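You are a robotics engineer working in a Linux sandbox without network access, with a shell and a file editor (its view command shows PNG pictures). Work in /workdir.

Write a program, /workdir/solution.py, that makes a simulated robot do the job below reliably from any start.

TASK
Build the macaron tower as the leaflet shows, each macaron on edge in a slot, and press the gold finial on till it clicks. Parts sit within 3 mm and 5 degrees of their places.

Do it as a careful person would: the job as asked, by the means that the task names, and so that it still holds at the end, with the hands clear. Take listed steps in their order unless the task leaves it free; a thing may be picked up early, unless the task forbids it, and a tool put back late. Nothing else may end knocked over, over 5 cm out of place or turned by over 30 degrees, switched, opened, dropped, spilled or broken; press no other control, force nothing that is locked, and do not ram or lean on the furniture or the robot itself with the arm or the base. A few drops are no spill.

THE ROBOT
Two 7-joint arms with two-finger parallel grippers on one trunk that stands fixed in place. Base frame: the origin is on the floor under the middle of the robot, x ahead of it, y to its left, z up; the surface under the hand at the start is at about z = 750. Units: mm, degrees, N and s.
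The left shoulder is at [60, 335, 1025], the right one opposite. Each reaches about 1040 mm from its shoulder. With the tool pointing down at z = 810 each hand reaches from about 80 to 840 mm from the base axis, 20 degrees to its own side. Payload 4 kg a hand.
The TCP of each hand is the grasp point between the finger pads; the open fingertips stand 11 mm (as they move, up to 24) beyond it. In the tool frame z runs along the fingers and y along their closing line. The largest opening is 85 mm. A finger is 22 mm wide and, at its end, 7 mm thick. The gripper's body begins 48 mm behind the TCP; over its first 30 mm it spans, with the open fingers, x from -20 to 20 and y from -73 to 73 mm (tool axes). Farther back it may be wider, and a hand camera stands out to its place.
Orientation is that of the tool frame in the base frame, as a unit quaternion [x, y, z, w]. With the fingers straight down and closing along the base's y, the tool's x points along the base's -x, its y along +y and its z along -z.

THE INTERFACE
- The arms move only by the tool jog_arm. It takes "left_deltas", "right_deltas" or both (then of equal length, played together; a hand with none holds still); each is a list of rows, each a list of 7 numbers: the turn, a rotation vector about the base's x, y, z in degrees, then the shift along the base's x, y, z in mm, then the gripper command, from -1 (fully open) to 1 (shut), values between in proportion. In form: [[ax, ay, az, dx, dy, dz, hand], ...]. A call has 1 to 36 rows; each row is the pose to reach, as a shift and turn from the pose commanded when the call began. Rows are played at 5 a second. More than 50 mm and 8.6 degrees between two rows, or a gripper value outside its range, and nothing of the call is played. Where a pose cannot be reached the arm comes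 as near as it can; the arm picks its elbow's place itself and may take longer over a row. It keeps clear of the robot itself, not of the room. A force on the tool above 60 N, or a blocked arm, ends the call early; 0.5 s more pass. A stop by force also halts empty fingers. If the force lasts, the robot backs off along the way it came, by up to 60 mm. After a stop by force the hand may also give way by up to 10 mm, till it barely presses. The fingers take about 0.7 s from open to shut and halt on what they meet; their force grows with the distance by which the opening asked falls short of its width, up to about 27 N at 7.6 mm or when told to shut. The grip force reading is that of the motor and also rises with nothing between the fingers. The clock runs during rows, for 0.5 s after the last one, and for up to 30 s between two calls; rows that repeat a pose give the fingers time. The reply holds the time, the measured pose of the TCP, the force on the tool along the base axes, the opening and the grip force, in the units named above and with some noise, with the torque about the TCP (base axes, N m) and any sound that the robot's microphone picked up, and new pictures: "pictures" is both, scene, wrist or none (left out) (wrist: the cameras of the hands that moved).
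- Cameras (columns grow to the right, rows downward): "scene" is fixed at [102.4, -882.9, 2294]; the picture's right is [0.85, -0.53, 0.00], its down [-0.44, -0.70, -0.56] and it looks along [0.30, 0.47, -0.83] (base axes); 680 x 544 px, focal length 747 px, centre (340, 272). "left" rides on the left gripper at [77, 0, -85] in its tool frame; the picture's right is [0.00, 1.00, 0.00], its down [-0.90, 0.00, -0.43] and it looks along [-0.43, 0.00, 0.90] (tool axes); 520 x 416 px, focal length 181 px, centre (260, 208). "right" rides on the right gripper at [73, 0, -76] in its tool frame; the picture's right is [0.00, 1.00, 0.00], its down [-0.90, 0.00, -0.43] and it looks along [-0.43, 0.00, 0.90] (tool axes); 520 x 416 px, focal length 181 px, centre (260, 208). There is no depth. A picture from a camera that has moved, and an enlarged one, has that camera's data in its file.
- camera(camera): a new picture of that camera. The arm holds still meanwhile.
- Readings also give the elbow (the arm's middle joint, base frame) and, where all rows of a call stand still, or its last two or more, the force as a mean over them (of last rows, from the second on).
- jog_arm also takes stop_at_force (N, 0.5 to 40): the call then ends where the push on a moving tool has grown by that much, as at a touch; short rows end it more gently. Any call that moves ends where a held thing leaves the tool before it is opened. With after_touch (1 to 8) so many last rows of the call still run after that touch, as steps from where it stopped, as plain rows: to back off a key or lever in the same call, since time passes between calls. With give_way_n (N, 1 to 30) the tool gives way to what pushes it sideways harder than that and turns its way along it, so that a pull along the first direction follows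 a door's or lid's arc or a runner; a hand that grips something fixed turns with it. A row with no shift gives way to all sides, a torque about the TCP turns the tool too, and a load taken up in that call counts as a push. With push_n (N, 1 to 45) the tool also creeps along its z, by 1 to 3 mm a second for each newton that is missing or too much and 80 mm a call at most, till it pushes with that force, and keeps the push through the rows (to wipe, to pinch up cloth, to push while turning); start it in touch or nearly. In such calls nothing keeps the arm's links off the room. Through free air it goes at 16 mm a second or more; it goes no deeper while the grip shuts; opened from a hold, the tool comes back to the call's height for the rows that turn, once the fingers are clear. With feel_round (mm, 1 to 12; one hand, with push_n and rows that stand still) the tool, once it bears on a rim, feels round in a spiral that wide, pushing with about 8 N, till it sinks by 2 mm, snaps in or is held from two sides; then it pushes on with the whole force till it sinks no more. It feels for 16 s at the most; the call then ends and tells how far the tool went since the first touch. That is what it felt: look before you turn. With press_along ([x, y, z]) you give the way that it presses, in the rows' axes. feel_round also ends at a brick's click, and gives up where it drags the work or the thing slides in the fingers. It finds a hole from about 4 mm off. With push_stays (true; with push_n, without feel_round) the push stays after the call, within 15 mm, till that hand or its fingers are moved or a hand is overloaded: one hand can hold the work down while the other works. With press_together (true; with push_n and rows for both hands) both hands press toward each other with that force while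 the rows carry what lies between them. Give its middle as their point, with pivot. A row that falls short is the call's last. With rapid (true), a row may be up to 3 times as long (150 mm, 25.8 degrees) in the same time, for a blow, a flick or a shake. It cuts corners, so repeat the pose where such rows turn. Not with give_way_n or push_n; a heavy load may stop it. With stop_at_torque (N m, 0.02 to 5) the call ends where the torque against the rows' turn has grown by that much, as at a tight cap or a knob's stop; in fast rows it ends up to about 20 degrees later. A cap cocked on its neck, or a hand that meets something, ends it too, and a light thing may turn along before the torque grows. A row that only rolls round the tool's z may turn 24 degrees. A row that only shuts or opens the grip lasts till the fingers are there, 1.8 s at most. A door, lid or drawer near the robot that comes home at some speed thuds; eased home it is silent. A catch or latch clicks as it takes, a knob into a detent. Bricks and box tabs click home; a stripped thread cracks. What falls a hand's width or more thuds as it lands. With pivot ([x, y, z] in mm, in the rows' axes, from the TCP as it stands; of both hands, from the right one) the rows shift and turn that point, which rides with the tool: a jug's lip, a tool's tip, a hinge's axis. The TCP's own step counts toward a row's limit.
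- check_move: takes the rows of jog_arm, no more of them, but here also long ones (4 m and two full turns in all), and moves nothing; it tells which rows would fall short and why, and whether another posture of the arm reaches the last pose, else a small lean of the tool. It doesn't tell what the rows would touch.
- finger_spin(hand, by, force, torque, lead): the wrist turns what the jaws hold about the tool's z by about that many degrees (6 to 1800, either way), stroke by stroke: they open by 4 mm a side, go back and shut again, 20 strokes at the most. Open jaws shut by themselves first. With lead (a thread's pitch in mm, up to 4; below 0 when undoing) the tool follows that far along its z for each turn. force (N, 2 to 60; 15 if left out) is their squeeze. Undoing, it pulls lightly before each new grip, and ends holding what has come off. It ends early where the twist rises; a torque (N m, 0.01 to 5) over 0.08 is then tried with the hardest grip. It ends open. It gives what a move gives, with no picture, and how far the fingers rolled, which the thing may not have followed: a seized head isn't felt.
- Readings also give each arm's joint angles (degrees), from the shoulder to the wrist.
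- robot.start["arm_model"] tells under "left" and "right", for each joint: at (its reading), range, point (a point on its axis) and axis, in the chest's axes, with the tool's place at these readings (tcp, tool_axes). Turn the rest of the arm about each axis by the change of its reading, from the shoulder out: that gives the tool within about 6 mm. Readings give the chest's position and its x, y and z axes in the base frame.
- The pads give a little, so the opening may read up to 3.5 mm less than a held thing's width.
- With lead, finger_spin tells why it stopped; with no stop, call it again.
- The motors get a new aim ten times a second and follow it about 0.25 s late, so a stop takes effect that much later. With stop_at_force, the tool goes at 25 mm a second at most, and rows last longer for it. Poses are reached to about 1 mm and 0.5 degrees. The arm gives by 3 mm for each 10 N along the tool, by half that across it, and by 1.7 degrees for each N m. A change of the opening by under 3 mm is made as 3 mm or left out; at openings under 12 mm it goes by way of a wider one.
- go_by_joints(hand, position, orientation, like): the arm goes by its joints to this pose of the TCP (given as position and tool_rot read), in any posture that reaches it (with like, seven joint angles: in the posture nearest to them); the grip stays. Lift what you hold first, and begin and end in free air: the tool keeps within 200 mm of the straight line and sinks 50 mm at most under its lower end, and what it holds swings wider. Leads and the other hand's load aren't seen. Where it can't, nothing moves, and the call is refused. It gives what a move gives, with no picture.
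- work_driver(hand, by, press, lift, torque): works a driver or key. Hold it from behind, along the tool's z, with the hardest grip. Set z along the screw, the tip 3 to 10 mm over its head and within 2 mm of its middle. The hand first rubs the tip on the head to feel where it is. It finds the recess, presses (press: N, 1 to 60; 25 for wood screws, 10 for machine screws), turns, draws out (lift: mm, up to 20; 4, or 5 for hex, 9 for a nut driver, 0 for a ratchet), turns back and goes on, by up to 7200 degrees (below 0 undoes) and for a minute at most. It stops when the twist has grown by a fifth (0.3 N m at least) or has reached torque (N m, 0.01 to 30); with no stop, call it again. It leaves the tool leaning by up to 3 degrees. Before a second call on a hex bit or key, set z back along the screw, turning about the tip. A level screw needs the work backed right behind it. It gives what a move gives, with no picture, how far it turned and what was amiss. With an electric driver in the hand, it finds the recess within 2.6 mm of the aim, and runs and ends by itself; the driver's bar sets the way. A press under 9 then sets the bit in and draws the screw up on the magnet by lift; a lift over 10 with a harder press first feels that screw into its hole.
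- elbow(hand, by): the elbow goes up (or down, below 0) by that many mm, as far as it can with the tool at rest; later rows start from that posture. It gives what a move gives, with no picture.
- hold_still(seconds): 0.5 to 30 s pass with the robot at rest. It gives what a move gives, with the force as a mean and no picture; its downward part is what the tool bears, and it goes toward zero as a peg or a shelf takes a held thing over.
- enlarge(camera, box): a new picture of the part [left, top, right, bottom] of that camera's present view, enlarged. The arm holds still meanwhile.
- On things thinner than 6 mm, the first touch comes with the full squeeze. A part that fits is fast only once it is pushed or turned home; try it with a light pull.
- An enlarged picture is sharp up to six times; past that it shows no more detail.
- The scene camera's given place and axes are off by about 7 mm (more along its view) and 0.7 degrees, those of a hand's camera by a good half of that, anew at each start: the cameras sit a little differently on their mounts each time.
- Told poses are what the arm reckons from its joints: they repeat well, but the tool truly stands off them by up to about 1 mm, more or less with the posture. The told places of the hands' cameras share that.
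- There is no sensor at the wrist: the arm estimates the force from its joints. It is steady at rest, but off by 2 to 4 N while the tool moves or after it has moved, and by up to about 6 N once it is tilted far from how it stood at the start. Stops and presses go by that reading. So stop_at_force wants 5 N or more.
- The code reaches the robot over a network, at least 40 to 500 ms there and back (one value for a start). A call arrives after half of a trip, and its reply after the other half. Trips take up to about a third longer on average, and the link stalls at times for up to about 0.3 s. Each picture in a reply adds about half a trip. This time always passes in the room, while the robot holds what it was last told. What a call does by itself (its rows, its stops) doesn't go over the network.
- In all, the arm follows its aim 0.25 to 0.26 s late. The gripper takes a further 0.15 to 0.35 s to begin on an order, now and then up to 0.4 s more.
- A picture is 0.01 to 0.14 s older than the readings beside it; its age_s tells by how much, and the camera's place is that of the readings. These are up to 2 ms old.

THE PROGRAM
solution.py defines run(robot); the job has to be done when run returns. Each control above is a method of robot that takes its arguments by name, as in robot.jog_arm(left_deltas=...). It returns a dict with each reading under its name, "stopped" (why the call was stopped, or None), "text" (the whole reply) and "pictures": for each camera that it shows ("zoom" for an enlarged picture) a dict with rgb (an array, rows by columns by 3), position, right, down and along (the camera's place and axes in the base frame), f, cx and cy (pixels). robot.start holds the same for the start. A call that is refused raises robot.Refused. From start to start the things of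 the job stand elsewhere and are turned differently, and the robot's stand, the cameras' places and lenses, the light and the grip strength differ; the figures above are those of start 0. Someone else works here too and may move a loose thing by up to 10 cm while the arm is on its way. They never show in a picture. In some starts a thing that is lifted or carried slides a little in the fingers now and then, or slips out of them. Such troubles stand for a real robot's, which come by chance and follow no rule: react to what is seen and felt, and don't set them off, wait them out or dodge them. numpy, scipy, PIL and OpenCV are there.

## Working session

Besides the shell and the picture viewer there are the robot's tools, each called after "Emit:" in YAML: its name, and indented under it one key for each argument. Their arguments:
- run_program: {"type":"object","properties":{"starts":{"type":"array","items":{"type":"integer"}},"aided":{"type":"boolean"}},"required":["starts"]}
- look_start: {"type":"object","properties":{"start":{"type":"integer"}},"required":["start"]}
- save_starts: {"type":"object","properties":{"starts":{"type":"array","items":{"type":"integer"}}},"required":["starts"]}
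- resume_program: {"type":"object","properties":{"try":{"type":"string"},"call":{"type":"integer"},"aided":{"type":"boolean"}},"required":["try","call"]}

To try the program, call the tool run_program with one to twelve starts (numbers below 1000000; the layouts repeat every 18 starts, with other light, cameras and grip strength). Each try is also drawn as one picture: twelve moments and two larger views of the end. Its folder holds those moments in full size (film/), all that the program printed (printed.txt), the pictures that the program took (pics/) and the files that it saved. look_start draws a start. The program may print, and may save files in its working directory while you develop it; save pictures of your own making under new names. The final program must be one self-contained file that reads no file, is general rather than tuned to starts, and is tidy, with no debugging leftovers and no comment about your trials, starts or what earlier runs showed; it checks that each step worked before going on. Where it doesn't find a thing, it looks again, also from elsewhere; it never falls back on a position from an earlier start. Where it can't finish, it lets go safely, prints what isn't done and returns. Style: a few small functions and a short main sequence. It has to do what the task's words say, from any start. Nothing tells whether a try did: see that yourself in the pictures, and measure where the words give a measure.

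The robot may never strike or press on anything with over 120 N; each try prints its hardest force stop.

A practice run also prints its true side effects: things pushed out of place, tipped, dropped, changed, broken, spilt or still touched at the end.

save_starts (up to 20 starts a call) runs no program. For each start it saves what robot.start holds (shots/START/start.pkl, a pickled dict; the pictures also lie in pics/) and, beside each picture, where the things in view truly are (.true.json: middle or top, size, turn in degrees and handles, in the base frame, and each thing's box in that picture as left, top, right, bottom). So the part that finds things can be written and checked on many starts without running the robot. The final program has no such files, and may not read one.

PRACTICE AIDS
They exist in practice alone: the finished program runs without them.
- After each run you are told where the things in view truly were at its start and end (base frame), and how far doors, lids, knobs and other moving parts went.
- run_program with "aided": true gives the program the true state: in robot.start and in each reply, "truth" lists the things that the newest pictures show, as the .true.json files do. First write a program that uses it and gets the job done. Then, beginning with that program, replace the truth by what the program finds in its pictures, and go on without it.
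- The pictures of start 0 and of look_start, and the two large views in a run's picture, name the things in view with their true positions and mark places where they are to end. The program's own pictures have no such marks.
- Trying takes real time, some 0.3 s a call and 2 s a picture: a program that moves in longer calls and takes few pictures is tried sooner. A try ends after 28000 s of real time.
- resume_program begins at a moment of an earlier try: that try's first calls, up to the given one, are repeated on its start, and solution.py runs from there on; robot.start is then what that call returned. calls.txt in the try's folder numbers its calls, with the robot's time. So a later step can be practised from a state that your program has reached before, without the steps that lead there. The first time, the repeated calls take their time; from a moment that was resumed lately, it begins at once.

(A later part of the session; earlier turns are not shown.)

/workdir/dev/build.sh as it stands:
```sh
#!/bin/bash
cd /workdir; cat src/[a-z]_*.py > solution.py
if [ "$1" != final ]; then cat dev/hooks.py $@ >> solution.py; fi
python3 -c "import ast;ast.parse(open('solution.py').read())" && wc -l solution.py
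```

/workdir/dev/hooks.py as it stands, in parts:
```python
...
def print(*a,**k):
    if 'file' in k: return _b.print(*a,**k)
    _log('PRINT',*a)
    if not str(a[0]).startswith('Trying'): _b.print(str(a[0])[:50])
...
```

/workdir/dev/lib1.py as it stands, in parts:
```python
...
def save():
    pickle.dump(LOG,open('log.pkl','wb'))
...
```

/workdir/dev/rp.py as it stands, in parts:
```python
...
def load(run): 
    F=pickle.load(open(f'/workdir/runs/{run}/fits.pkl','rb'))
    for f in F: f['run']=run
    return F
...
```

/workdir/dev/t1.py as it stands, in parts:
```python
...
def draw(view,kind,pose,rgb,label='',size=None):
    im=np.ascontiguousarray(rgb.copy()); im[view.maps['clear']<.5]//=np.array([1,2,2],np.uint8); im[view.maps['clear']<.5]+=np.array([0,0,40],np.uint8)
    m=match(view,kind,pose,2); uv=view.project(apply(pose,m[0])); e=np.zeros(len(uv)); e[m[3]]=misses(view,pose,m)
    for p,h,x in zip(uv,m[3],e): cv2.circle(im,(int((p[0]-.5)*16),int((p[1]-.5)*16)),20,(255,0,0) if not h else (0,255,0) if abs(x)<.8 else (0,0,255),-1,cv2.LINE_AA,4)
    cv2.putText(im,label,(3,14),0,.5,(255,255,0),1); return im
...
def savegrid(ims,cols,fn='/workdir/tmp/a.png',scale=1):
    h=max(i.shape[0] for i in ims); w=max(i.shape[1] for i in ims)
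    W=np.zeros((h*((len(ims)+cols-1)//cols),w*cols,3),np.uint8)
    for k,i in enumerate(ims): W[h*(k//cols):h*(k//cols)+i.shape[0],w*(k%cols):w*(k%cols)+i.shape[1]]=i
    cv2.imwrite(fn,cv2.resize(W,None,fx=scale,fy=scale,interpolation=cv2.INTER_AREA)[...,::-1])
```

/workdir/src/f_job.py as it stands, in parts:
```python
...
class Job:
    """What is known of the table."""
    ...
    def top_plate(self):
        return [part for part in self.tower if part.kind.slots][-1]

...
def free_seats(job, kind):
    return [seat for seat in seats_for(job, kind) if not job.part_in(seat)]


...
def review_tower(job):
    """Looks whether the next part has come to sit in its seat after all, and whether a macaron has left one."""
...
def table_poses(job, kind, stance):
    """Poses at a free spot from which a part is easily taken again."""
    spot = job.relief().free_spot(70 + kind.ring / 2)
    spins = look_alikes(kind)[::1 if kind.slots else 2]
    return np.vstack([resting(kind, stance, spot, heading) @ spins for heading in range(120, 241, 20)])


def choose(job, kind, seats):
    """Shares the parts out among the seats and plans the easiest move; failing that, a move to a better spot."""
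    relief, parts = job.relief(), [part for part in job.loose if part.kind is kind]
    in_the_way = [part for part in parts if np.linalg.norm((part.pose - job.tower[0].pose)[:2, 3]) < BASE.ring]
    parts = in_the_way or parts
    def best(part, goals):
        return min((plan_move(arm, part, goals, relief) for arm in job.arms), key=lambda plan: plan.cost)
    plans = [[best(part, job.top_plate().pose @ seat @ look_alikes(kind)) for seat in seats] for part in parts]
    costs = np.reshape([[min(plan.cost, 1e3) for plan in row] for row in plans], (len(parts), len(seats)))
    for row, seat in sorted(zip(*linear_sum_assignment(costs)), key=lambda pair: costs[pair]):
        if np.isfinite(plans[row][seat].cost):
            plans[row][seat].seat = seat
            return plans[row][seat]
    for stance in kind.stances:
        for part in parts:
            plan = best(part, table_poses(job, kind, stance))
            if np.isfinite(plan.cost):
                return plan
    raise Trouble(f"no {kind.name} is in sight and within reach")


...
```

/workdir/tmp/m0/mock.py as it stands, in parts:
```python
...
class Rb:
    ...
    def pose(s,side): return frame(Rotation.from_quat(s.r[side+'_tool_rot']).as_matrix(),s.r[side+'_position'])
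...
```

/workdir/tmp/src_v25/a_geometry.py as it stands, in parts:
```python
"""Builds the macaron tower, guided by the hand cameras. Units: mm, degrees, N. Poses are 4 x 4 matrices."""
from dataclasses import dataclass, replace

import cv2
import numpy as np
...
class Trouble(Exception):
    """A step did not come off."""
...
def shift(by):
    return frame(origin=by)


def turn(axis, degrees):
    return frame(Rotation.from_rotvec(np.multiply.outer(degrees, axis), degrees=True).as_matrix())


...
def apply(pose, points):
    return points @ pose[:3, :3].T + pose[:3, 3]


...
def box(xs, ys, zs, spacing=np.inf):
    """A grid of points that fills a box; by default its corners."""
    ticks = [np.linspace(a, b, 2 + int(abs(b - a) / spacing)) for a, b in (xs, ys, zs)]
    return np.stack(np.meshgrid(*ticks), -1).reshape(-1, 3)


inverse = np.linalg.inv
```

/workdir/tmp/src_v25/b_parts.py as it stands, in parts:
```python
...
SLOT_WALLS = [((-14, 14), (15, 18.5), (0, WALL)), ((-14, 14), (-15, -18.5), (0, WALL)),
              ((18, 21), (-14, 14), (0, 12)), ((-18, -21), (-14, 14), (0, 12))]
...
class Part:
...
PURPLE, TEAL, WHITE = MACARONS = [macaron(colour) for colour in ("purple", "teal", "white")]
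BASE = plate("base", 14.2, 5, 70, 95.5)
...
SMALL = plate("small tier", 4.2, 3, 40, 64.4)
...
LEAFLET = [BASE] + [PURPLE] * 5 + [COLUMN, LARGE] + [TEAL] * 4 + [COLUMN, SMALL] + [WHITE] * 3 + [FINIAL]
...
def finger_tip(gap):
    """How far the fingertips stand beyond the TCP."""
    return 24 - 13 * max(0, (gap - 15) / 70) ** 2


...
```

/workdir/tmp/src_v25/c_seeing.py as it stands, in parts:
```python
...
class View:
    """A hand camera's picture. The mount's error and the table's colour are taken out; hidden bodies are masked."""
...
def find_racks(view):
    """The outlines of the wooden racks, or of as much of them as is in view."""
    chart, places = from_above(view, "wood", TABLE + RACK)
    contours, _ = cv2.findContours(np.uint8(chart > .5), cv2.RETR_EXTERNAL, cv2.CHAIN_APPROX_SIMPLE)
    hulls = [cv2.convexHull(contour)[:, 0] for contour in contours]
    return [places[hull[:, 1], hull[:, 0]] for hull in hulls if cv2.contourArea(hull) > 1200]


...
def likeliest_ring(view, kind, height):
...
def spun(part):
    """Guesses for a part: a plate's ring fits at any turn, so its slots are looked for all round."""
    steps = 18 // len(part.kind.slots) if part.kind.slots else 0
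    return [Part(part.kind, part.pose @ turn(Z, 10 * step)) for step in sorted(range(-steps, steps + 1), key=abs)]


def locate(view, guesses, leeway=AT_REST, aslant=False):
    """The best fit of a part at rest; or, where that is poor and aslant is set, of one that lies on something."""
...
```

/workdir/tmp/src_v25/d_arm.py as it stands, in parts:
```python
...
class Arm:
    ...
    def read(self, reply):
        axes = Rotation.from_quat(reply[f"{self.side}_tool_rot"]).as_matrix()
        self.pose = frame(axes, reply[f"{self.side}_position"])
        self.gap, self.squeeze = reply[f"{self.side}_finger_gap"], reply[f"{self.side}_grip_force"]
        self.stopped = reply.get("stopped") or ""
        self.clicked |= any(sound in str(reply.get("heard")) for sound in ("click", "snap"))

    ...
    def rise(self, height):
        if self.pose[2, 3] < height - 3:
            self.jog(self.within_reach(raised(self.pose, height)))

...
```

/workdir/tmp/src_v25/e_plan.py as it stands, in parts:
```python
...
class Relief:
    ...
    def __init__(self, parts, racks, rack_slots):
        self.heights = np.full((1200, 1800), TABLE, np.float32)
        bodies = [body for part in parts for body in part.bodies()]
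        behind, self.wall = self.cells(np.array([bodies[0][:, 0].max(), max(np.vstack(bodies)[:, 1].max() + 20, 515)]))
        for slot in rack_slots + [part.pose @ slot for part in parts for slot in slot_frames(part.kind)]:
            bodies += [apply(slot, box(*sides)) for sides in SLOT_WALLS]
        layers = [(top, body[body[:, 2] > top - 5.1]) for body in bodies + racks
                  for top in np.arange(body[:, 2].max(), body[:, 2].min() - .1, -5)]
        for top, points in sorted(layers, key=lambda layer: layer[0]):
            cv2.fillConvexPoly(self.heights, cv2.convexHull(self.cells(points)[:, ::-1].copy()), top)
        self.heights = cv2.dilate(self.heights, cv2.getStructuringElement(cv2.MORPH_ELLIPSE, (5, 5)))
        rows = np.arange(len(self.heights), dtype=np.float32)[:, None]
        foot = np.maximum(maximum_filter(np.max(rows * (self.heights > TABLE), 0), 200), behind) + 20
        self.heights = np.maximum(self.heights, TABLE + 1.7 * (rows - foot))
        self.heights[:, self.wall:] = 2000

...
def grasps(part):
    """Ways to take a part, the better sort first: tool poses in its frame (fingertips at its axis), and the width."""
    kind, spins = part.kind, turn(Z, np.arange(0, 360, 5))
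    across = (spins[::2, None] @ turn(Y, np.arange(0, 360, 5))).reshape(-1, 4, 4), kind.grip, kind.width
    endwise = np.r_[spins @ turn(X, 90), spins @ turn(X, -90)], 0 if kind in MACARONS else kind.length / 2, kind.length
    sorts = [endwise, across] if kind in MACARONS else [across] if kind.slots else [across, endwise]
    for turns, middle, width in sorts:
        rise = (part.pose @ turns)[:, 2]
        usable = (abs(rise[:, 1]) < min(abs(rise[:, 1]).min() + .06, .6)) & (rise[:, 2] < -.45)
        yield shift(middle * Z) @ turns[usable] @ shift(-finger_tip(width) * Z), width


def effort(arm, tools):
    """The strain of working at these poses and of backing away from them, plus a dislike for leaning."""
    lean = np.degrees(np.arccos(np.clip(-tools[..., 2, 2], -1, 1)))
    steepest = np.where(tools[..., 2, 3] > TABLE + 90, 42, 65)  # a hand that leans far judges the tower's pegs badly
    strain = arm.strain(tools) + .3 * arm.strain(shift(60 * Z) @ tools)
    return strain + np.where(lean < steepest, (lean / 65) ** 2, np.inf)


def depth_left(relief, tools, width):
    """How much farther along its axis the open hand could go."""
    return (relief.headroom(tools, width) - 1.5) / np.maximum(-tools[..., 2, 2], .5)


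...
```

```bash
cd /workdir && cat dev/t1.py | head -40; cat > dev/fin.py <<'E'
"""helpers for runs of the final build: pictures by call number"""
exec(open('/workdir/dev/t1.py').read())
import json
from PIL import Image,ImageDraw
def pics(run):
    calls=[l.split() for l in open(f'/workdir/runs/{run}/calls.txt') if l.strip() and l.split()[0].isdigit()]
    cs=[int(c[0]) for c in calls if c[3] in('camera','enlarge')]
    ps=sorted([p for p in glob.glob(f'/workdir/runs/{run}/pics/*.png') if not p.split('/')[-1].startswith('000')],key=lambda p:int(p.split('/')[-1].split('_')[0]))
    return dict(zip(cs,ps))
def montage(run,ns,cols=3,size=(520,416)):
    P=pics(run); M=Image.new('RGB',(size[0]*cols,size[1]*((len(ns)+cols-1)//cols)))
    for i,n in enumerate(ns):
        im=Image.open(P[n]).convert('RGB').resize(size); j=json.load(open(P[n][:-3]+'json'))
        ImageDraw.Draw(im).text((4,4),f"#{n} {P[n].split('/')[-1]} {j['position']}",fill=(255,255,0)); M.paste(im,(size[0]*(i%cols),size[1]*(i//cols)))
    M.save('/workdir/tmp/a.png')
E
python3 - <<'E'
exec(open('/workdir/dev/fin.py').read())
montage('043_start6023',[620,621,633,634,646,647,652,653,657,658,660,661],4,(440,352))
E
```

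```text
import sys,pickle,glob
import numpy as np, cv2
for f in sorted(glob.glob('/workdir/src/[a-c]_*.py')): exec(compile(open(f).read(),f,'exec'))
np.set_printoptions(suppress=True,precision=2,linewidth=200)
def draw(view,kind,pose,rgb,label='',size=None):
    im=np.ascontiguousarray(rgb.copy()); im[view.maps['clear']<.5]//=np.array([1,2,2],np.uint8); im[view.maps['clear']<.5]+=np.array([0,0,40],np.uint8)
    m=match(view,kind,pose,2); uv=view.project(apply(pose,m[0])); e=np.zeros(len(uv)); e[m[3]]=misses(view,pose,m)
    for p,h,x in zip(uv,m[3],e): cv2.circle(im,(int((p[0]-.5)*16),int((p[1]-.5)*16)),20,(255,0,0) if not h else (0,255,0) if abs(x)<.8 else (0,0,255),-1,cv2.LINE_AA,4)
    cv2.putText(im,label,(3,14),0,.5,(255,255,0),1); return im
import os
if os.path.exists("/workdir/tmp/a.png"): os.remove("/workdir/tmp/a.png")
def savegrid(ims,cols,fn='/workdir/tmp/a.png',scale=1):
    h=max(i.shape[0] for i in ims); w=max(i.shape[1] for i in ims)
    W=np.zeros((h*((len(ims)+cols-1)//cols),w*cols,3),np.uint8)
    for k,i in enumerate(ims): W[h*(k//cols):h*(k//cols)+i.shape[0],w*(k%cols):w*(k%cols)+i.shape[1]]=i
    cv2.imwrite(fn,cv2.resize(W,None,fx=scale,fy=scale,interpolation=cv2.INTER_AREA)[...,::-1])
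```

View /workdir/tmp/a.png

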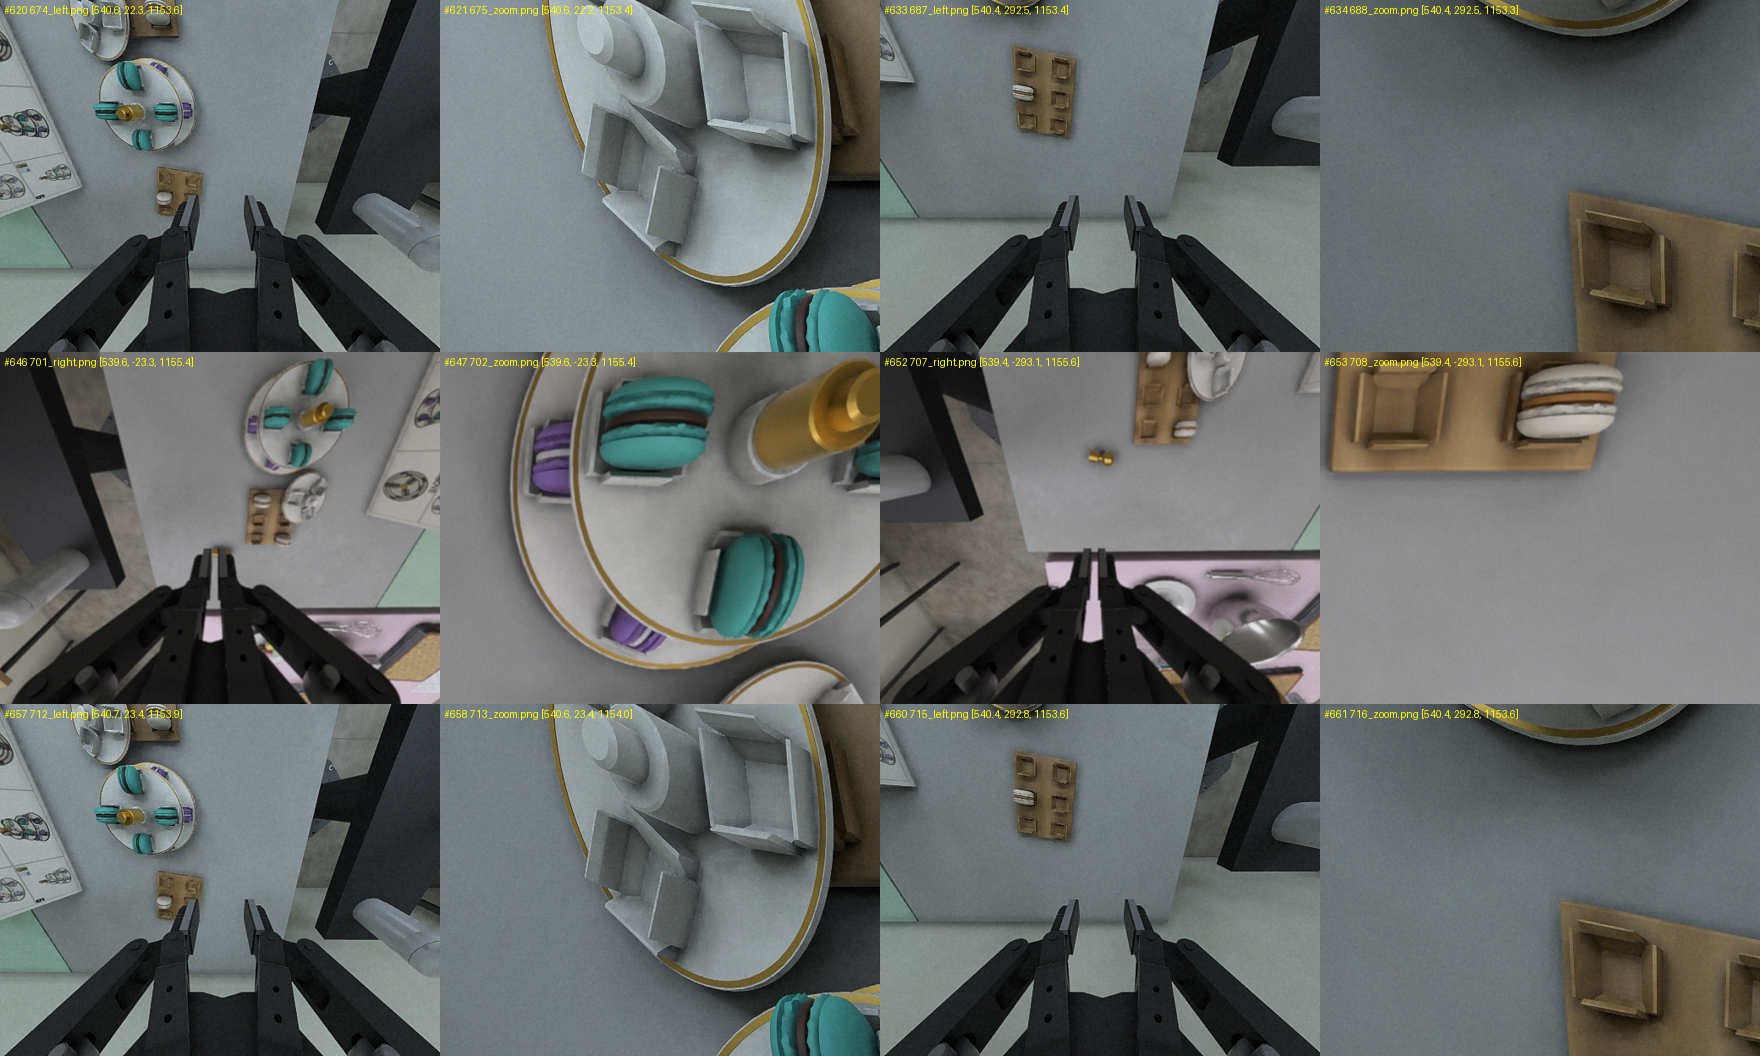

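Emit:
save_starts:
  starts: [6023]

```text
shots/6023: start.pkl, pics/000_scene.true.json, pics/000_right.true.json, pics/000_left.true.json
```

```bash
cd /workdir && cat > tmp/t6023.py <<'E'
exec(open('/workdir/dev/fin.py').read())
for f in sorted(glob.glob('/workdir/src/[d-f]_*.py')): exec(compile(open(f).read(),f,'exec'))
class R: start=pickle.load(open('shots/6023/start.pkl','rb')); Refused=RuntimeError
job=Job(R); F=pickle.load(open('runs/044_start6023/fits.pkl','rb'))
cal={f['side']:(f['eye'],f['grey']) for f in F}
P=pics('043_start6023')
def V(n,side):
    j=json.load(open(P[n][:-3]+'json')); rgb=np.array(Image.open(P[n]).convert('RGB')); return View(dict(j,rgb=rgb),*cal[side],[]),rgb
wide,_=V(663,'left'); z,rgb=V(664,'left')
g=Part(SMALL,shift(likeliest_ring(wide,SMALL,754.2)))
tier,share=locate(z,spun(g),(10,10,1,.1,.1,15),True)
print(share,apply(tier.pose,14.4*Z),tier.pose[:3,2],np.degrees(np.arccos(tier.pose[2,2])))
savegrid([draw(z,SMALL,tier.pose,rgb)],1)
base=Part(BASE,shift([696,36,764.2])@turn(Z,178)); job.tower=[base]
for k in LEAFLET[1:13]:
    job.tower.append(Part(k,job.top_plate().pose@free_seats(job,k)[0]))
job.racks=find_racks(wide)
job.loose=[tier]+[Part(WHITE,shift([x,y,780])@turn(Z,a)@turn(X,90)) for x,y,a in((653,-123,0),(707,273,-10),(727,-238,0))]
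relief=job.relief()
if __name__=='__main__':
  for arm in job.arms:
    for ways,width in grasps(tier):
        c=effort(arm,tier.pose@ways); d=depth_left(relief,tier.pose@ways,width); ok=np.isfinite(c)
        print(arm.side,len(ways),ok.sum(),np.sort(d[ok])[::-1][:8])
E
python3 tmp/t6023.py
```

```text
0.8994082840236687 [ 772.16 -123.66  784.67] [ 0.28 -0.    0.96] 16.176293370162156
left 150 36 [1.   1.   0.99 0.99 0.06 0.06 0.04 0.04]
right 150 41 [5.37 4.88 4.49 4.49 3.99 3.85 3.85 3.63]
```

```bash
cd /workdir && cp -r src tmp/src_try && python3 - <<'E'
p='tmp/src_try/e_plan.py'; s=open(p).read()
s=s.replace("bodies += [apply(slot, box(*sides)) for sides in SLOT_WALLS]","bodies += [apply(slot, box(*sides, 7)) for sides in SLOT_WALLS]")
s=s.replace("body[body[:, 2] > top - 5.1]","body[body[:, 2] > top - 2.1]").replace("body[:, 2].min() - .1, -5)","body[:, 2].min() - .1, -2)")
open(p,'w').write(s)
E
rm -rf tmp/src_try2; cp -r tmp/src_try tmp/src_try2; python3 - <<'E'
p='/workdir/tmp/src_try2/e_plan.py'; s=open(p).read()
a="""        usable = (abs(rise[:, 1]) < min(abs(rise[:, 1]).min() + .06, .6)) & (rise[:, 2] < -.45)"""
assert a in s
s=s.replace(a,"""        slope = .6 if kind.slots else min(abs(rise[:, 1]).min() + .06, .6)  # the most that the closing line may have
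        usable = (abs(rise[:, 1]) < slope) & (rise[:, 2] < -.45)""")
open(p,'w').write(s)
E
cat > tmp/mc.py <<'E'
import sys,time
exec(open('/workdir/tmp/t6023.py').read().split("if __name__")[0].replace("print(share","(share"))
exec(compile(open(f'/workdir/{sys.argv[1]}/e_plan.py').read(),'e','exec'))
t=time.time(); job.relief(); print(sys.argv[1],'relief s',round(time.time()-t,2))
def attempt():
    try: p=choose(job,SMALL,free_seats(job,SMALL)); return p
    except Trouble: return None
p=attempt(); print('real case',p and (p.arm.side,round(p.cost,2),round(finger_tip(p.width)-(inverse(p.grasp)@np.r_[0,0,SMALL.grip,1])[2],1)))
rng=np.random.default_rng(1); res=[]
job.loose=[tier]
for i in range(48):
    tilt=(8,16,24,32)[i%4]; a=rng.uniform(60,300); r=rng.uniform(165,260); xy=np.array([696,36])+r*np.array([np.cos(np.radians(a)),np.sin(np.radians(a))])
    tier.pose=shift(np.r_[xy,754.2+66*np.sin(np.radians(tilt))])@turn(Z,rng.uniform(0,360))@turn(Y,tilt)@turn(Z,rng.uniform(0,360))
    p=attempt(); res.append((tilt,p is not None,p and finger_tip(p.width)-(inverse(p.grasp)@np.r_[0,0,SMALL.grip,1])[2]))
for t in(8,16,24,32): print(sys.argv[1],t,sum(r[1] for r in res if r[0]==t),'of 12, depth',np.round(np.mean([r[2] for r in res if r[0]==t and r[1]] or [0]),1))
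E
for v in src tmp/src_try tmp/src_try2; do OMP_NUM_THREADS=1 timeout 550 python3 tmp/mc.py $v > tmp/mc_$(basename $v).txt 2>&1 & done; wait; cat tmp/mc_src*.txt
```

```text
src relief s 0.03
real case None
src 8 12 of 12, depth 8.0
src 16 11 of 12, depth 6.8
src 24 11 of 12, depth 6.2
src 32 10 of 12, depth 8.8
tmp/src_try relief s 0.12
real case ('right', np.float64(1.39), np.float64(6.0))
tmp/src_try 8 12 of 12, depth 8.3
tmp/src_try 16 11 of 12, depth 8.2
tmp/src_try 24 11 of 12, depth 7.7
tmp/src_try 32 11 of 12, depth 8.6
tmp/src_try2 relief s 0.04
real case ('right', np.float64(1.22), np.float64(6.0))
tmp/src_try2 8 12 of 12, depth 8.7
tmp/src_try2 16 12 of 12, depth 8.6
tmp/src_try2 24 11 of 12, depth 8.2
tmp/src_try2 32 12 of 12, depth 8.3
```

```bash
cd /workdir && awk '$4!="enlarge" && $4!="hold_still" && $1>325 && $1<640 {printf "%s%s ", ($4=="camera"? $1":":""), substr($4,1,1)}' runs/043_start3020/calls.txt | fold -w 220
```

```text
j j 329:c j j j j j 336:c 338:c j g j j 344:c j j j j j 351:c j j 355:c 357:c j j 361:c j j j j j 368:c g j j 373:c j j j j j 380:c j g j 385:c 387:c j j 391:c j j j j j 398:c j g j j 404:c j j j j j j 416:c j j 420:c 42
2:c j j 426:c j j j j j 433:c 435:c g j j 440:c j j j j j j j j 458:c j j 462:c 464:c j j 468:c j j j j j 475:c 477:c g g j j 483:c j j j j j j j j 501:c j j 505:c 507:c j j 511:c j j j j j 518:c 520:c g j j 525:c j j j 
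j j j j j 543:c j j 547:c 549:c j j 553:c j j j j j 560:c 562:c g j j 567:c j j j j j 574:c j 581:c j g g 586:c 588:c g 595:c g 610:c g g 624:c g 630:c g j 634:c j g j j 
```

View /workdir/runs/043_start3020/film.png

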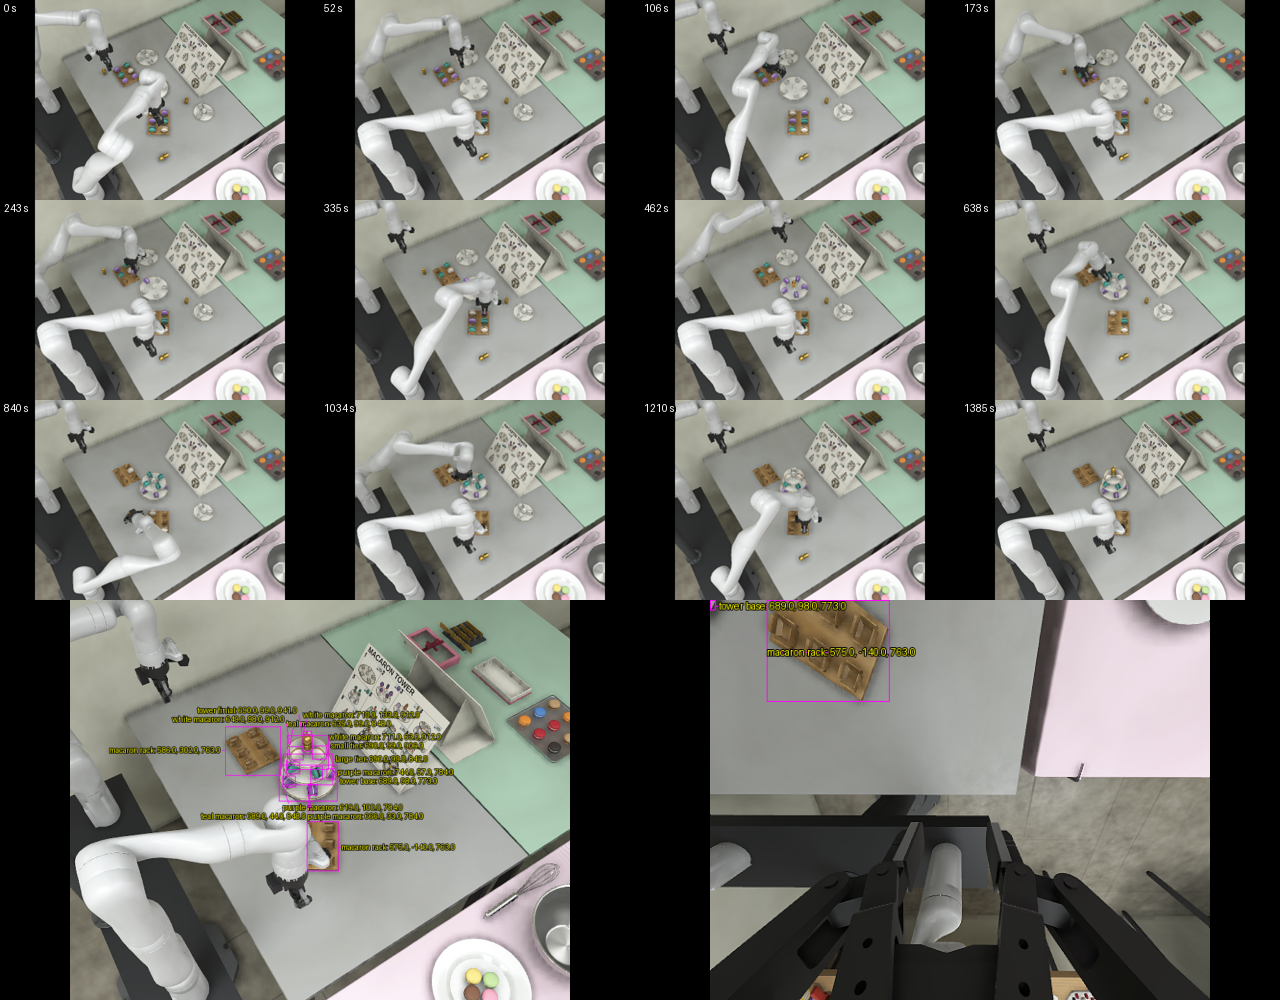

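```bash
cd /workdir && awk '$4!="enlarge" && $4!="hold_still" && $1>632 && $1<890 {printf "%s%s ", ($4=="camera"? $1":":""), substr($4,1,1)}' runs/043_start3020/calls.txt | fold -w 220
```

```text
j 634:c j g j j 640:c j j j j j 647:c j j j 652:c j j j j j g j j 662:c j j j j j 669:c j j j 674:c j j j j j g g j j 685:c j j j j j 692:c j j 700:c j g 704:c 706:c g 713:c g 728:c g g 741:c g 746:c g g j 751:c j g j j 
757:c j j j j j 768:c j g 772:c 774:c g 781:c g 796:c g g 809:c g 814:c g g j 819:c j g j j 825:c j j j j j 832:c j j j 837:c 839:c j j 843:c j j j j j 850:c j g g j j 857:c j j j j j 864:c j g j 869:c 871:c j j 875:c j 
j j j j 882:c j g g j j 889:c 
```

```bash
cd /workdir && python3 - <<'E'
exec(open('/workdir/dev/fin.py').read())
montage('043_start3020',[568,575,582,641,648,686,693,701,758,769,826,833],4,(400,320))
E
```

```text
(no output)
```

View /workdir/tmp/a.png

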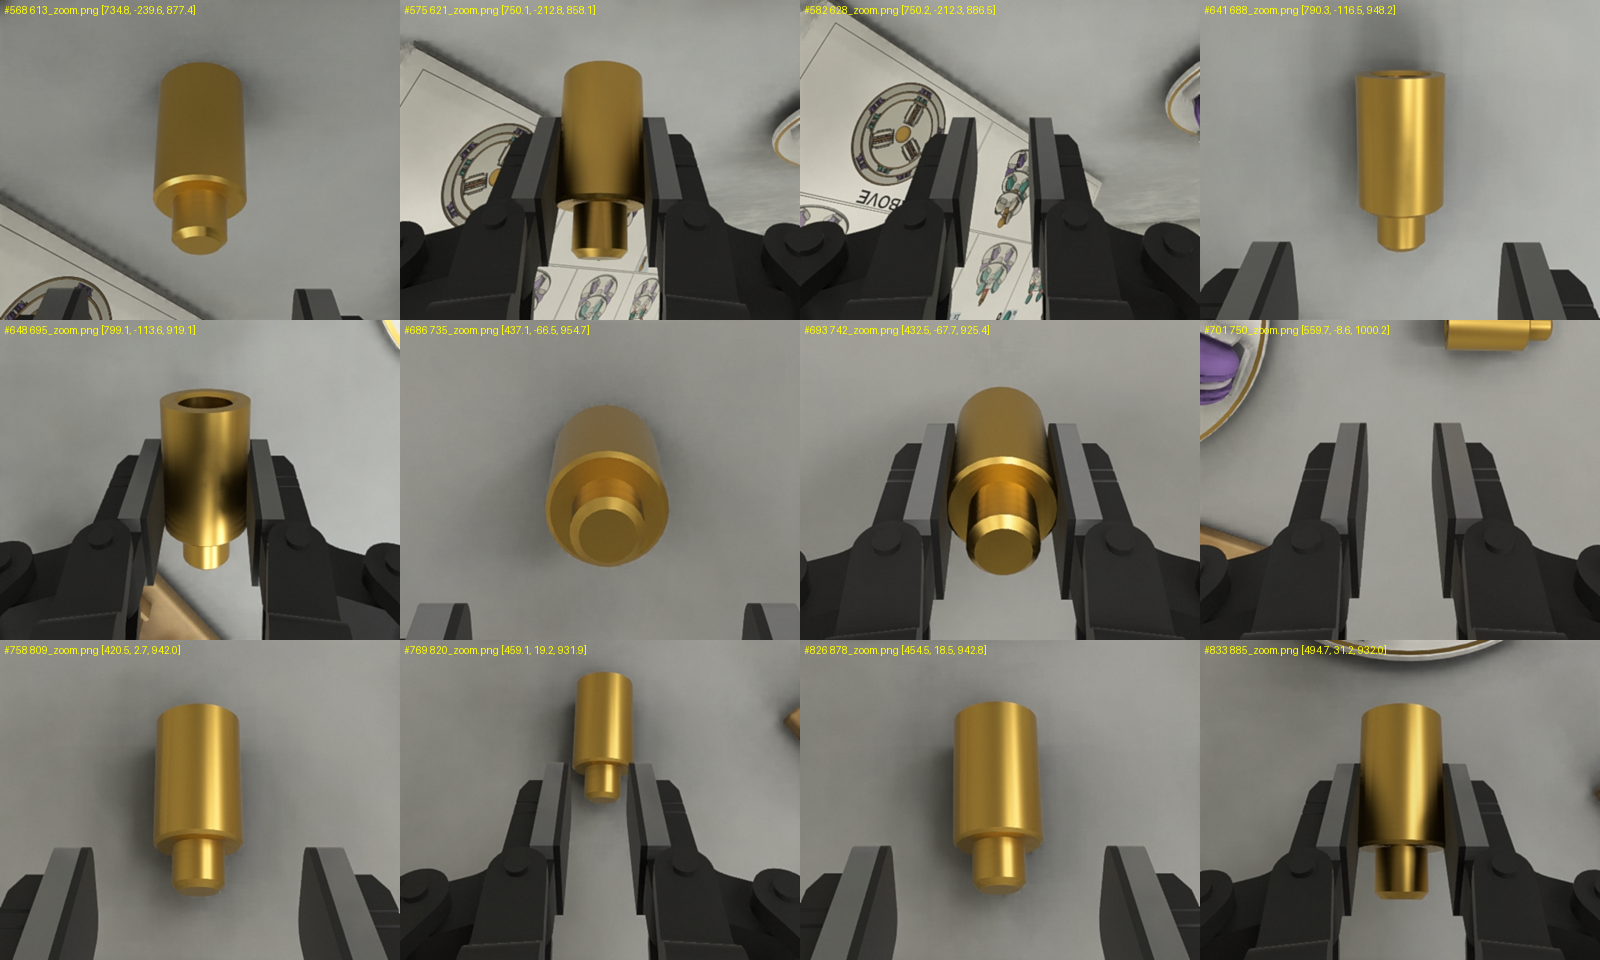

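```bash
cd /workdir && cp tmp/src_try2/e_plan.py src/e_plan.py && python3 - <<'E'
p='/workdir/src/f_job.py'; s=open(p).read()
a="""    for stance in kind.stances:
        for part in parts:
            plan = best(part, table_poses(job, kind, stance))
            if np.isfinite(plan.cost):
                return plan
    raise Trouble(f"no {kind.name} is in sight and within reach")
"""
b="""    for margin_spent in (0, 3):
        relief.heights -= margin_spent
        for stance, part in product(kind.stances, parts):
            plan = best(part, table_poses(job, kind, stance))
            if np.isfinite(plan.cost):
                return plan
    raise Trouble(f"the {kind.name} is out of {'reach' if parts else 'sight'}")
"""
assert a in s; s=s.replace(a,b); open(p,'w').write(s)
p='/workdir/src/a_geometry.py'; s=open(p).read()
s=s.replace("from dataclasses import dataclass, replace\n","from dataclasses import dataclass, replace\nfrom itertools import product\n"); open(p,'w').write(s)
E
diff -r tmp/src_v25 src; OMP_NUM_THREADS=1 timeout 500 python3 tmp/mc.py src; cat dev/mockall.sh
```

```text
diff -r tmp/src_v25/a_geometry.py src/a_geometry.py
2a3
> from itertools import product
diff -r tmp/src_v25/e_plan.py src/e_plan.py
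17,19c17,19
<             bodies += [apply(slot, box(*sides)) for sides in SLOT_WALLS]
<         layers = [(top, body[body[:, 2] > top - 5.1]) for body in bodies + racks
<                   for top in np.arange(body[:, 2].max(), body[:, 2].min() - .1, -5)]
---
>             bodies += [apply(slot, box(*sides, 7)) for sides in SLOT_WALLS]
>         layers = [(top, body[body[:, 2] > top - 2.1]) for body in bodies + racks
>                   for top in np.arange(body[:, 2].max(), body[:, 2].min() - .1, -2)]
66c66,67
<         usable = (abs(rise[:, 1]) < min(abs(rise[:, 1]).min() + .06, .6)) & (rise[:, 2] < -.45)
---
>         slope = .6 if kind.slots else min(abs(rise[:, 1]).min() + .06, .6)  # the most that the closing line may have
>         usable = (abs(rise[:, 1]) < slope) & (rise[:, 2] < -.45)
diff -r tmp/src_v25/f_job.py src/f_job.py
265,266c265,267
<     for stance in kind.stances:
<         for part in parts:
---
>     for margin_spent in (0, 3):
>         relief.heights -= margin_spent
>         for stance, part in product(kind.stances, parts):
270c271
<     raise Trouble(f"no {kind.name} is in sight and within reach")
---
>     raise Trouble(f"the {kind.name} is out of {'reach' if parts else 'sight'}")
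src relief s 0.05
real case ('right', np.float64(1.22), np.float64(6.0))
src 8 12 of 12, depth 8.7
src 16 12 of 12, depth 8.6
src 24 12 of 12, depth 8.1
src 32 12 of 12, depth 8.3
#!/bin/bash
cd /workdir
for k in 0 1; do (mkdir -p tmp/m$k; sed "s#/workdir/tmp/mock#/workdir/tmp/m$k#g" dev/mock.py > tmp/m$k/mock.py; python3 tmp/m$k/mock.py $(seq $k 2 17) | grep -v "is built") & done; wait
```

```bash
cd /workdir && dev/build.sh && time timeout 570 dev/mockall.sh 2>&1 | tail -30 | cut -c1-250
```

```text
1269 solution.py
1 calls 669 picks 18 troubles 0 
3 calls 684 picks 19 troubles 0 
5 calls 666 picks 18 troubles 0 
7 calls 689 picks 19 troubles 0 
9 calls 666 picks 18 troubles 0 
11 calls 675 picks 18 troubles 0 
13 calls 694 picks 19 troubles 0 
15 calls 670 picks 18 troubles 0 
17 calls 687 picks 19 troubles 0 
0 calls 689 picks 19 troubles 0 
2 calls 686 picks 19 troubles 0 
4 calls 692 picks 19 troubles 0 
6 calls 668 picks 18 troubles 0 
8 calls 688 picks 19 troubles 0 
10 calls 675 picks 18 troubles 0 
12 calls 669 picks 18 troubles 0 
14 calls 686 picks 19 troubles 0 
16 calls 666 picks 18 troubles 0 
real	1m56.184s
user	3m39.578s
sys	0m4.534s
```

```bash
cd /workdir && ls dev; grep -l -i "resume\|seed" dev/*.py tmp/*.py 2>/dev/null | head; tail -16 dev/hooks.py | cut -c1-250; sed -n 600,610p runs/043_start6023/calls.txt
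```

```text
acc.py
ba0.py
build.sh
col0.py
cover.py
dbg.py
dr.sh
drop.py
ed.py
ends.py
exp_go.py
exp_go2.py
fin.py
geo1.py
geo2.py
gold.py
gr.py
grips.py
gshow.py
h.py
hooks.py
inhand.py
lg
lib0.py
lib1.py
low.py
mock.py
mockall.sh
plan_all.py
plan_test.py
q.py
rp.py
sheet.py
slides.py
sq.py
sum.py
survey_only.py
t1.py
t2.py
t3.py
tumb.py
wall.py
x1.py
yaw.py
Trouble.__init__=_tinit
_run=run
def run(robot):
    r=_Robot(robot)
    try: _run(r)
    except Exception: _log(_tb.format_exc()); _b.print('CRASH',_tb.format_exc()[-120:])
    finally: _pickle.dump(_S['fits'],open('fits.pkl','wb'))
import builtins as _b
def print(*a,**k):
    if 'file' in k: return _b.print(*a,**k)
    _log('PRINT',*a)
    if not str(a[0]).startswith('Trying'): _b.print(str(a[0])[:50])
_ms=Arm.mean_squeeze
def _ms2(self):
    r=_ms(self); _log('MEAN',round(r,2),_sys._getframe(1).f_code.co_name); return r
Arm.mean_squeeze=_ms2
600 991.8 s enlarge
601 994.6 s jog_arm
602 997.7 s go_by_joints
603 999.2 s hold_still
604 1000.7 s hold_still
605 1002.2 s hold_still
606 1003.7 s hold_still
607 1004.2 s camera
608 1004.9 s enlarge
609 1007.9 s go_by_joints
610 1012.2 s go_by_joints
```

```bash
cd /workdir && python3 - <<'E'
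import pickle,numpy as np
S=pickle.load(open('shots/6023/start.pkl','rb')); F=pickle.load(open('runs/044_start6023/fits.pkl','rb'))
cal={f['side']:(f['eye'].tolist(),np.array(f['grey']).tolist()) for f in F}
import json
model=json.loads(json.dumps(S['arm_model'],default=lambda a:np.asarray(a).tolist()))
open('tmp/seed.py','w').write(f"""
_MODEL={model!r}
_CAL={cal!r}
def calibrate(job,arm):
    for a in job.arms: a.eye,a.grey=np.array(_CAL[a.side][0]),np.float32(_CAL[a.side][1])
    return Part(BASE,shift([696,36,764.2])@turn(Z,178))
_survey0=survey
def survey(job):
    if len(job.tower)==1:
        for k in LEAFLET[1:13]: job.tower.append(Part(k,job.top_plate().pose@free_seats(job,k)[0]))
        review_tower(job)
    _survey0(job)
_run1=run
def run(robot):
    robot.start.setdefault('arm_model',_MODEL); _run1(robot)
""")
E
dev/build.sh tmp/seed.py
```

```text
1284 solution.py
```

Emit:
resume_program:
  try: "043_start6023"
  call: 606
  aided: true

```text
start 6023: the program ran to its end; ended at 1447 s after 261 calls; force stops 0; side effects: none; picture: runs/046_start6023/film.png
truly, at the start (base frame, mm): tower base middle [696.0, 36.0, 773.0], turned -92.0 degrees; tower column middle [815.0, 423.0, 776.0], turned -82.0 degrees; large tier middle [857.0, 292.0, 768.0], turned -89.0 degrees; tower column middle [666.0, -437.0, 776.0], turned 85.0 degrees; small tier middle [867.0, -319.0, 768.0], turned 2.0 degrees; purple macaron middle [644.0, 343.0, 780.0], turned -10.0 degrees; purple macaron middle [653.0, -180.0, 780.0], turned 0.0 degrees; purple macaron middle [697.0, 216.0, 780.0], turned -10.0 degrees; purple macaron middle [727.0, -122.0, 780.0], turned 0.0 degrees; purple macaron middle [624.0, 229.0, 780.0], turned -10.0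 degrees; teal macaron middle [727.0, -180.0, 780.0], turned 0.0 degrees; teal macaron middle [634.0, 286.0, 780.0], turned -10.0 degrees; teal macaron middle [717.0, 331.0, 780.0], turned -10.0 degrees; teal macaron middle [653.0, -238.0, 780.0], turned 0.0 degrees; white macaron middle [653.0, -122.0, 780.0], turned 0.0 degrees; white macaron middle [707.0, 273.0, 780.0], turned -10.0 degrees
truly, at the end (base frame, mm): tower base middle [696.0, 36.0, 773.0], turned -92.0 degrees; large tier middle [696.0, 37.0, 842.0], turned -92.0 degrees; small tier middle [697.0, 37.0, 906.0], turned 29.0 degrees; purple macaron middle [749.0, -7.0, 784.0], turned -38.0 degrees; purple macaron middle [672.0, -28.0, 784.0], turned 70.0 degrees; purple macaron middle [627.0, 38.0, 784.0], turned -2.0 degrees; purple macaron middle [753.0, 75.0, 784.0], turned 34.0 degrees; purple macaron middle [677.0, 102.0, 784.0], turned -74.0 degrees; teal macaron middle [695.0, -18.0, 848.0], turned 88.0 degrees; teal macaron middle [750.0, 36.0, 848.0], turned -2.0 degrees; teal macaron middle [698.0, 90.0, 848.0], turned -92.0 degrees; teal macaron middle [643.0, 39.0, 848.0], turned -2.0 degrees; white macaron middle [655.0, 39.0, 912.0], turned -1.0 degrees; white macaron middle [716.0, 3.0, 912.0], turned -62.0 degrees; white macaron middle [718.0, 73.0, 912.0], turned 59.0 degrees; tower finial middle [697.0, 37.0, 941.0], turned 17.0 degrees
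The tower is built.
```

```bash
cd /workdir && grep -E "CHOOSE|TROUBLE|LOWER|SEAT|PLAN_CARRY|FIT check_grip" runs/046_start6023/log.txt | sed -n 5,22p | cut -c1-190
```

```text
1011s #10 SEAT 0.82 88 teal macaron [698.8  89.1 848. ] tilt 89.6 az -2 | err [ 0.8 -0.9 -0. ] tyaw -92.0 ttilt 90
1084s #54 CHOOSE small tier right cost 1.21 seat 0 at [ 777.3 -123.9  802.5] lean 20 camz 0.29 head 34 width 15 depth 6.0 cpu 0.1
1108s #63 LOWER short -0.2 off [ 0.3  0.3 -0.2  0.3  0.1  0.2] cpu 0.0
1112s #67 FIT check_grip 0.98 105 d [ 0.3 -0.  -0.3 -1.2 -1.  -0.3] small tier [ 770.3 -124.7  830.2] tilt 15.9 az -5 yaw -72.5 | err [-0.7 -1.7 -0.8] tyaw 19.0 ttilt 16 dyaw -1.5
1112s #67 PLAN_CARRY small  from 865 low 920 990 stops 3 turn 19 safe 1016 cpu 0.1
1118s #73 FIT check_grip 0.94 107 d [ 0.7 -0.   0.2  0.3  0.   0. ] small tier [ 572.3 -107.5  956.7] tilt 0.3 az -60 yaw -61.9 | err [-0.7 -1.5 -0.3] tyaw 28.0 ttilt 1 dyaw 0.1
1126s #77 FIT check_grip 0.94 105 d [-0.3 -0.  -0.6  0.1  0.2 -0.1] small tier [695.1  36.3 934.8] tilt 0.1 az -140 yaw -61.7 | err [-0.9 -1.7 -1.2] tyaw 28.0 ttilt 2 dyaw 0.3
1132s #79 LOWER short 0.5 off [ 0.4  0.3  0.5 -0.1 -0.   0. ] cpu 0.0
1138s #84 SEAT 0.89 196 small tier [696.   36.9 905.4] tilt 0.6 az -101 yaw 178.4 | err [ 0.  -0.1 -0.6] tyaw 28.0 ttilt 0 dyaw 0.4
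1138s #84 CHOOSE white macaron left cost 1.58 seat 1 at [708.5 273.4 780. ] lean 0 camz 0.00 head -6 width 26 depth 1.3 cpu 0.2
1161s #94 LOWER short -0.1 off [-0.2  0.  -0.1 -0.3 -0.2  0.3] cpu 0.0
1172s #103 FIT check_grip 0.75 61 d [ 0.7  0.1 -1.  -0.2 -0.5  0.4] white macaron [708.4 272.6 826. ] tilt 90.2 az 80 | err [ 2.4 -0.4  1. ] tyaw -9.0 ttilt 90
1172s #103 PLAN_CARRY white  from 847 low 860 1017 stops 3 turn 55 safe 1040 cpu 0.0
1179s #109 FIT check_grip 0.83 60 d [ 0.3 -0.3 -0.8 -0.4  0.1 -0.4] white macaron [654.8 113.5 997.3] tilt 90.4 az 28 | err [ 0.8 -1.5  1.3] tyaw -61.0 ttilt 90
1185s #113 FIT check_grip 0.87 63 d [ 0.7 -0.1 -1.2 -0.1 -1.8 -0.3] white macaron [716.1   2.3 941.3] tilt 90.2 az 28 | err [ 1.1 -0.7  1.3] tyaw -61.0 ttilt 90
1192s #115 LOWER short -0.2 off [ 0.2 -0.2 -0.2  0.3 -0.1  0. ] cpu 0.0
1198s #120 SEAT 0.88 90 white macaron [716.2   2.4 912. ] tilt 90.3 az -152 | err [ 1.2 -0.6 -0. ] tyaw -62.0 ttilt 90
1198s #122 CHOOSE white macaron right cost 1.54 seat 0 at [ 653.5 -123.1  780. ] lean 0 camz 0.00 head -0 width 26 depth 1.3 cpu 0.1
```

```bash
cd /workdir && cp -r src tmp/src_v26 && dev/build.sh final && cp solution.py tmp/final_v26.py && awk 'length>120' solution.py | wc -l; grep -c -i -E 'truth|pickle|_log' solution.py
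```

```text
1176 solution.py
0
0
```

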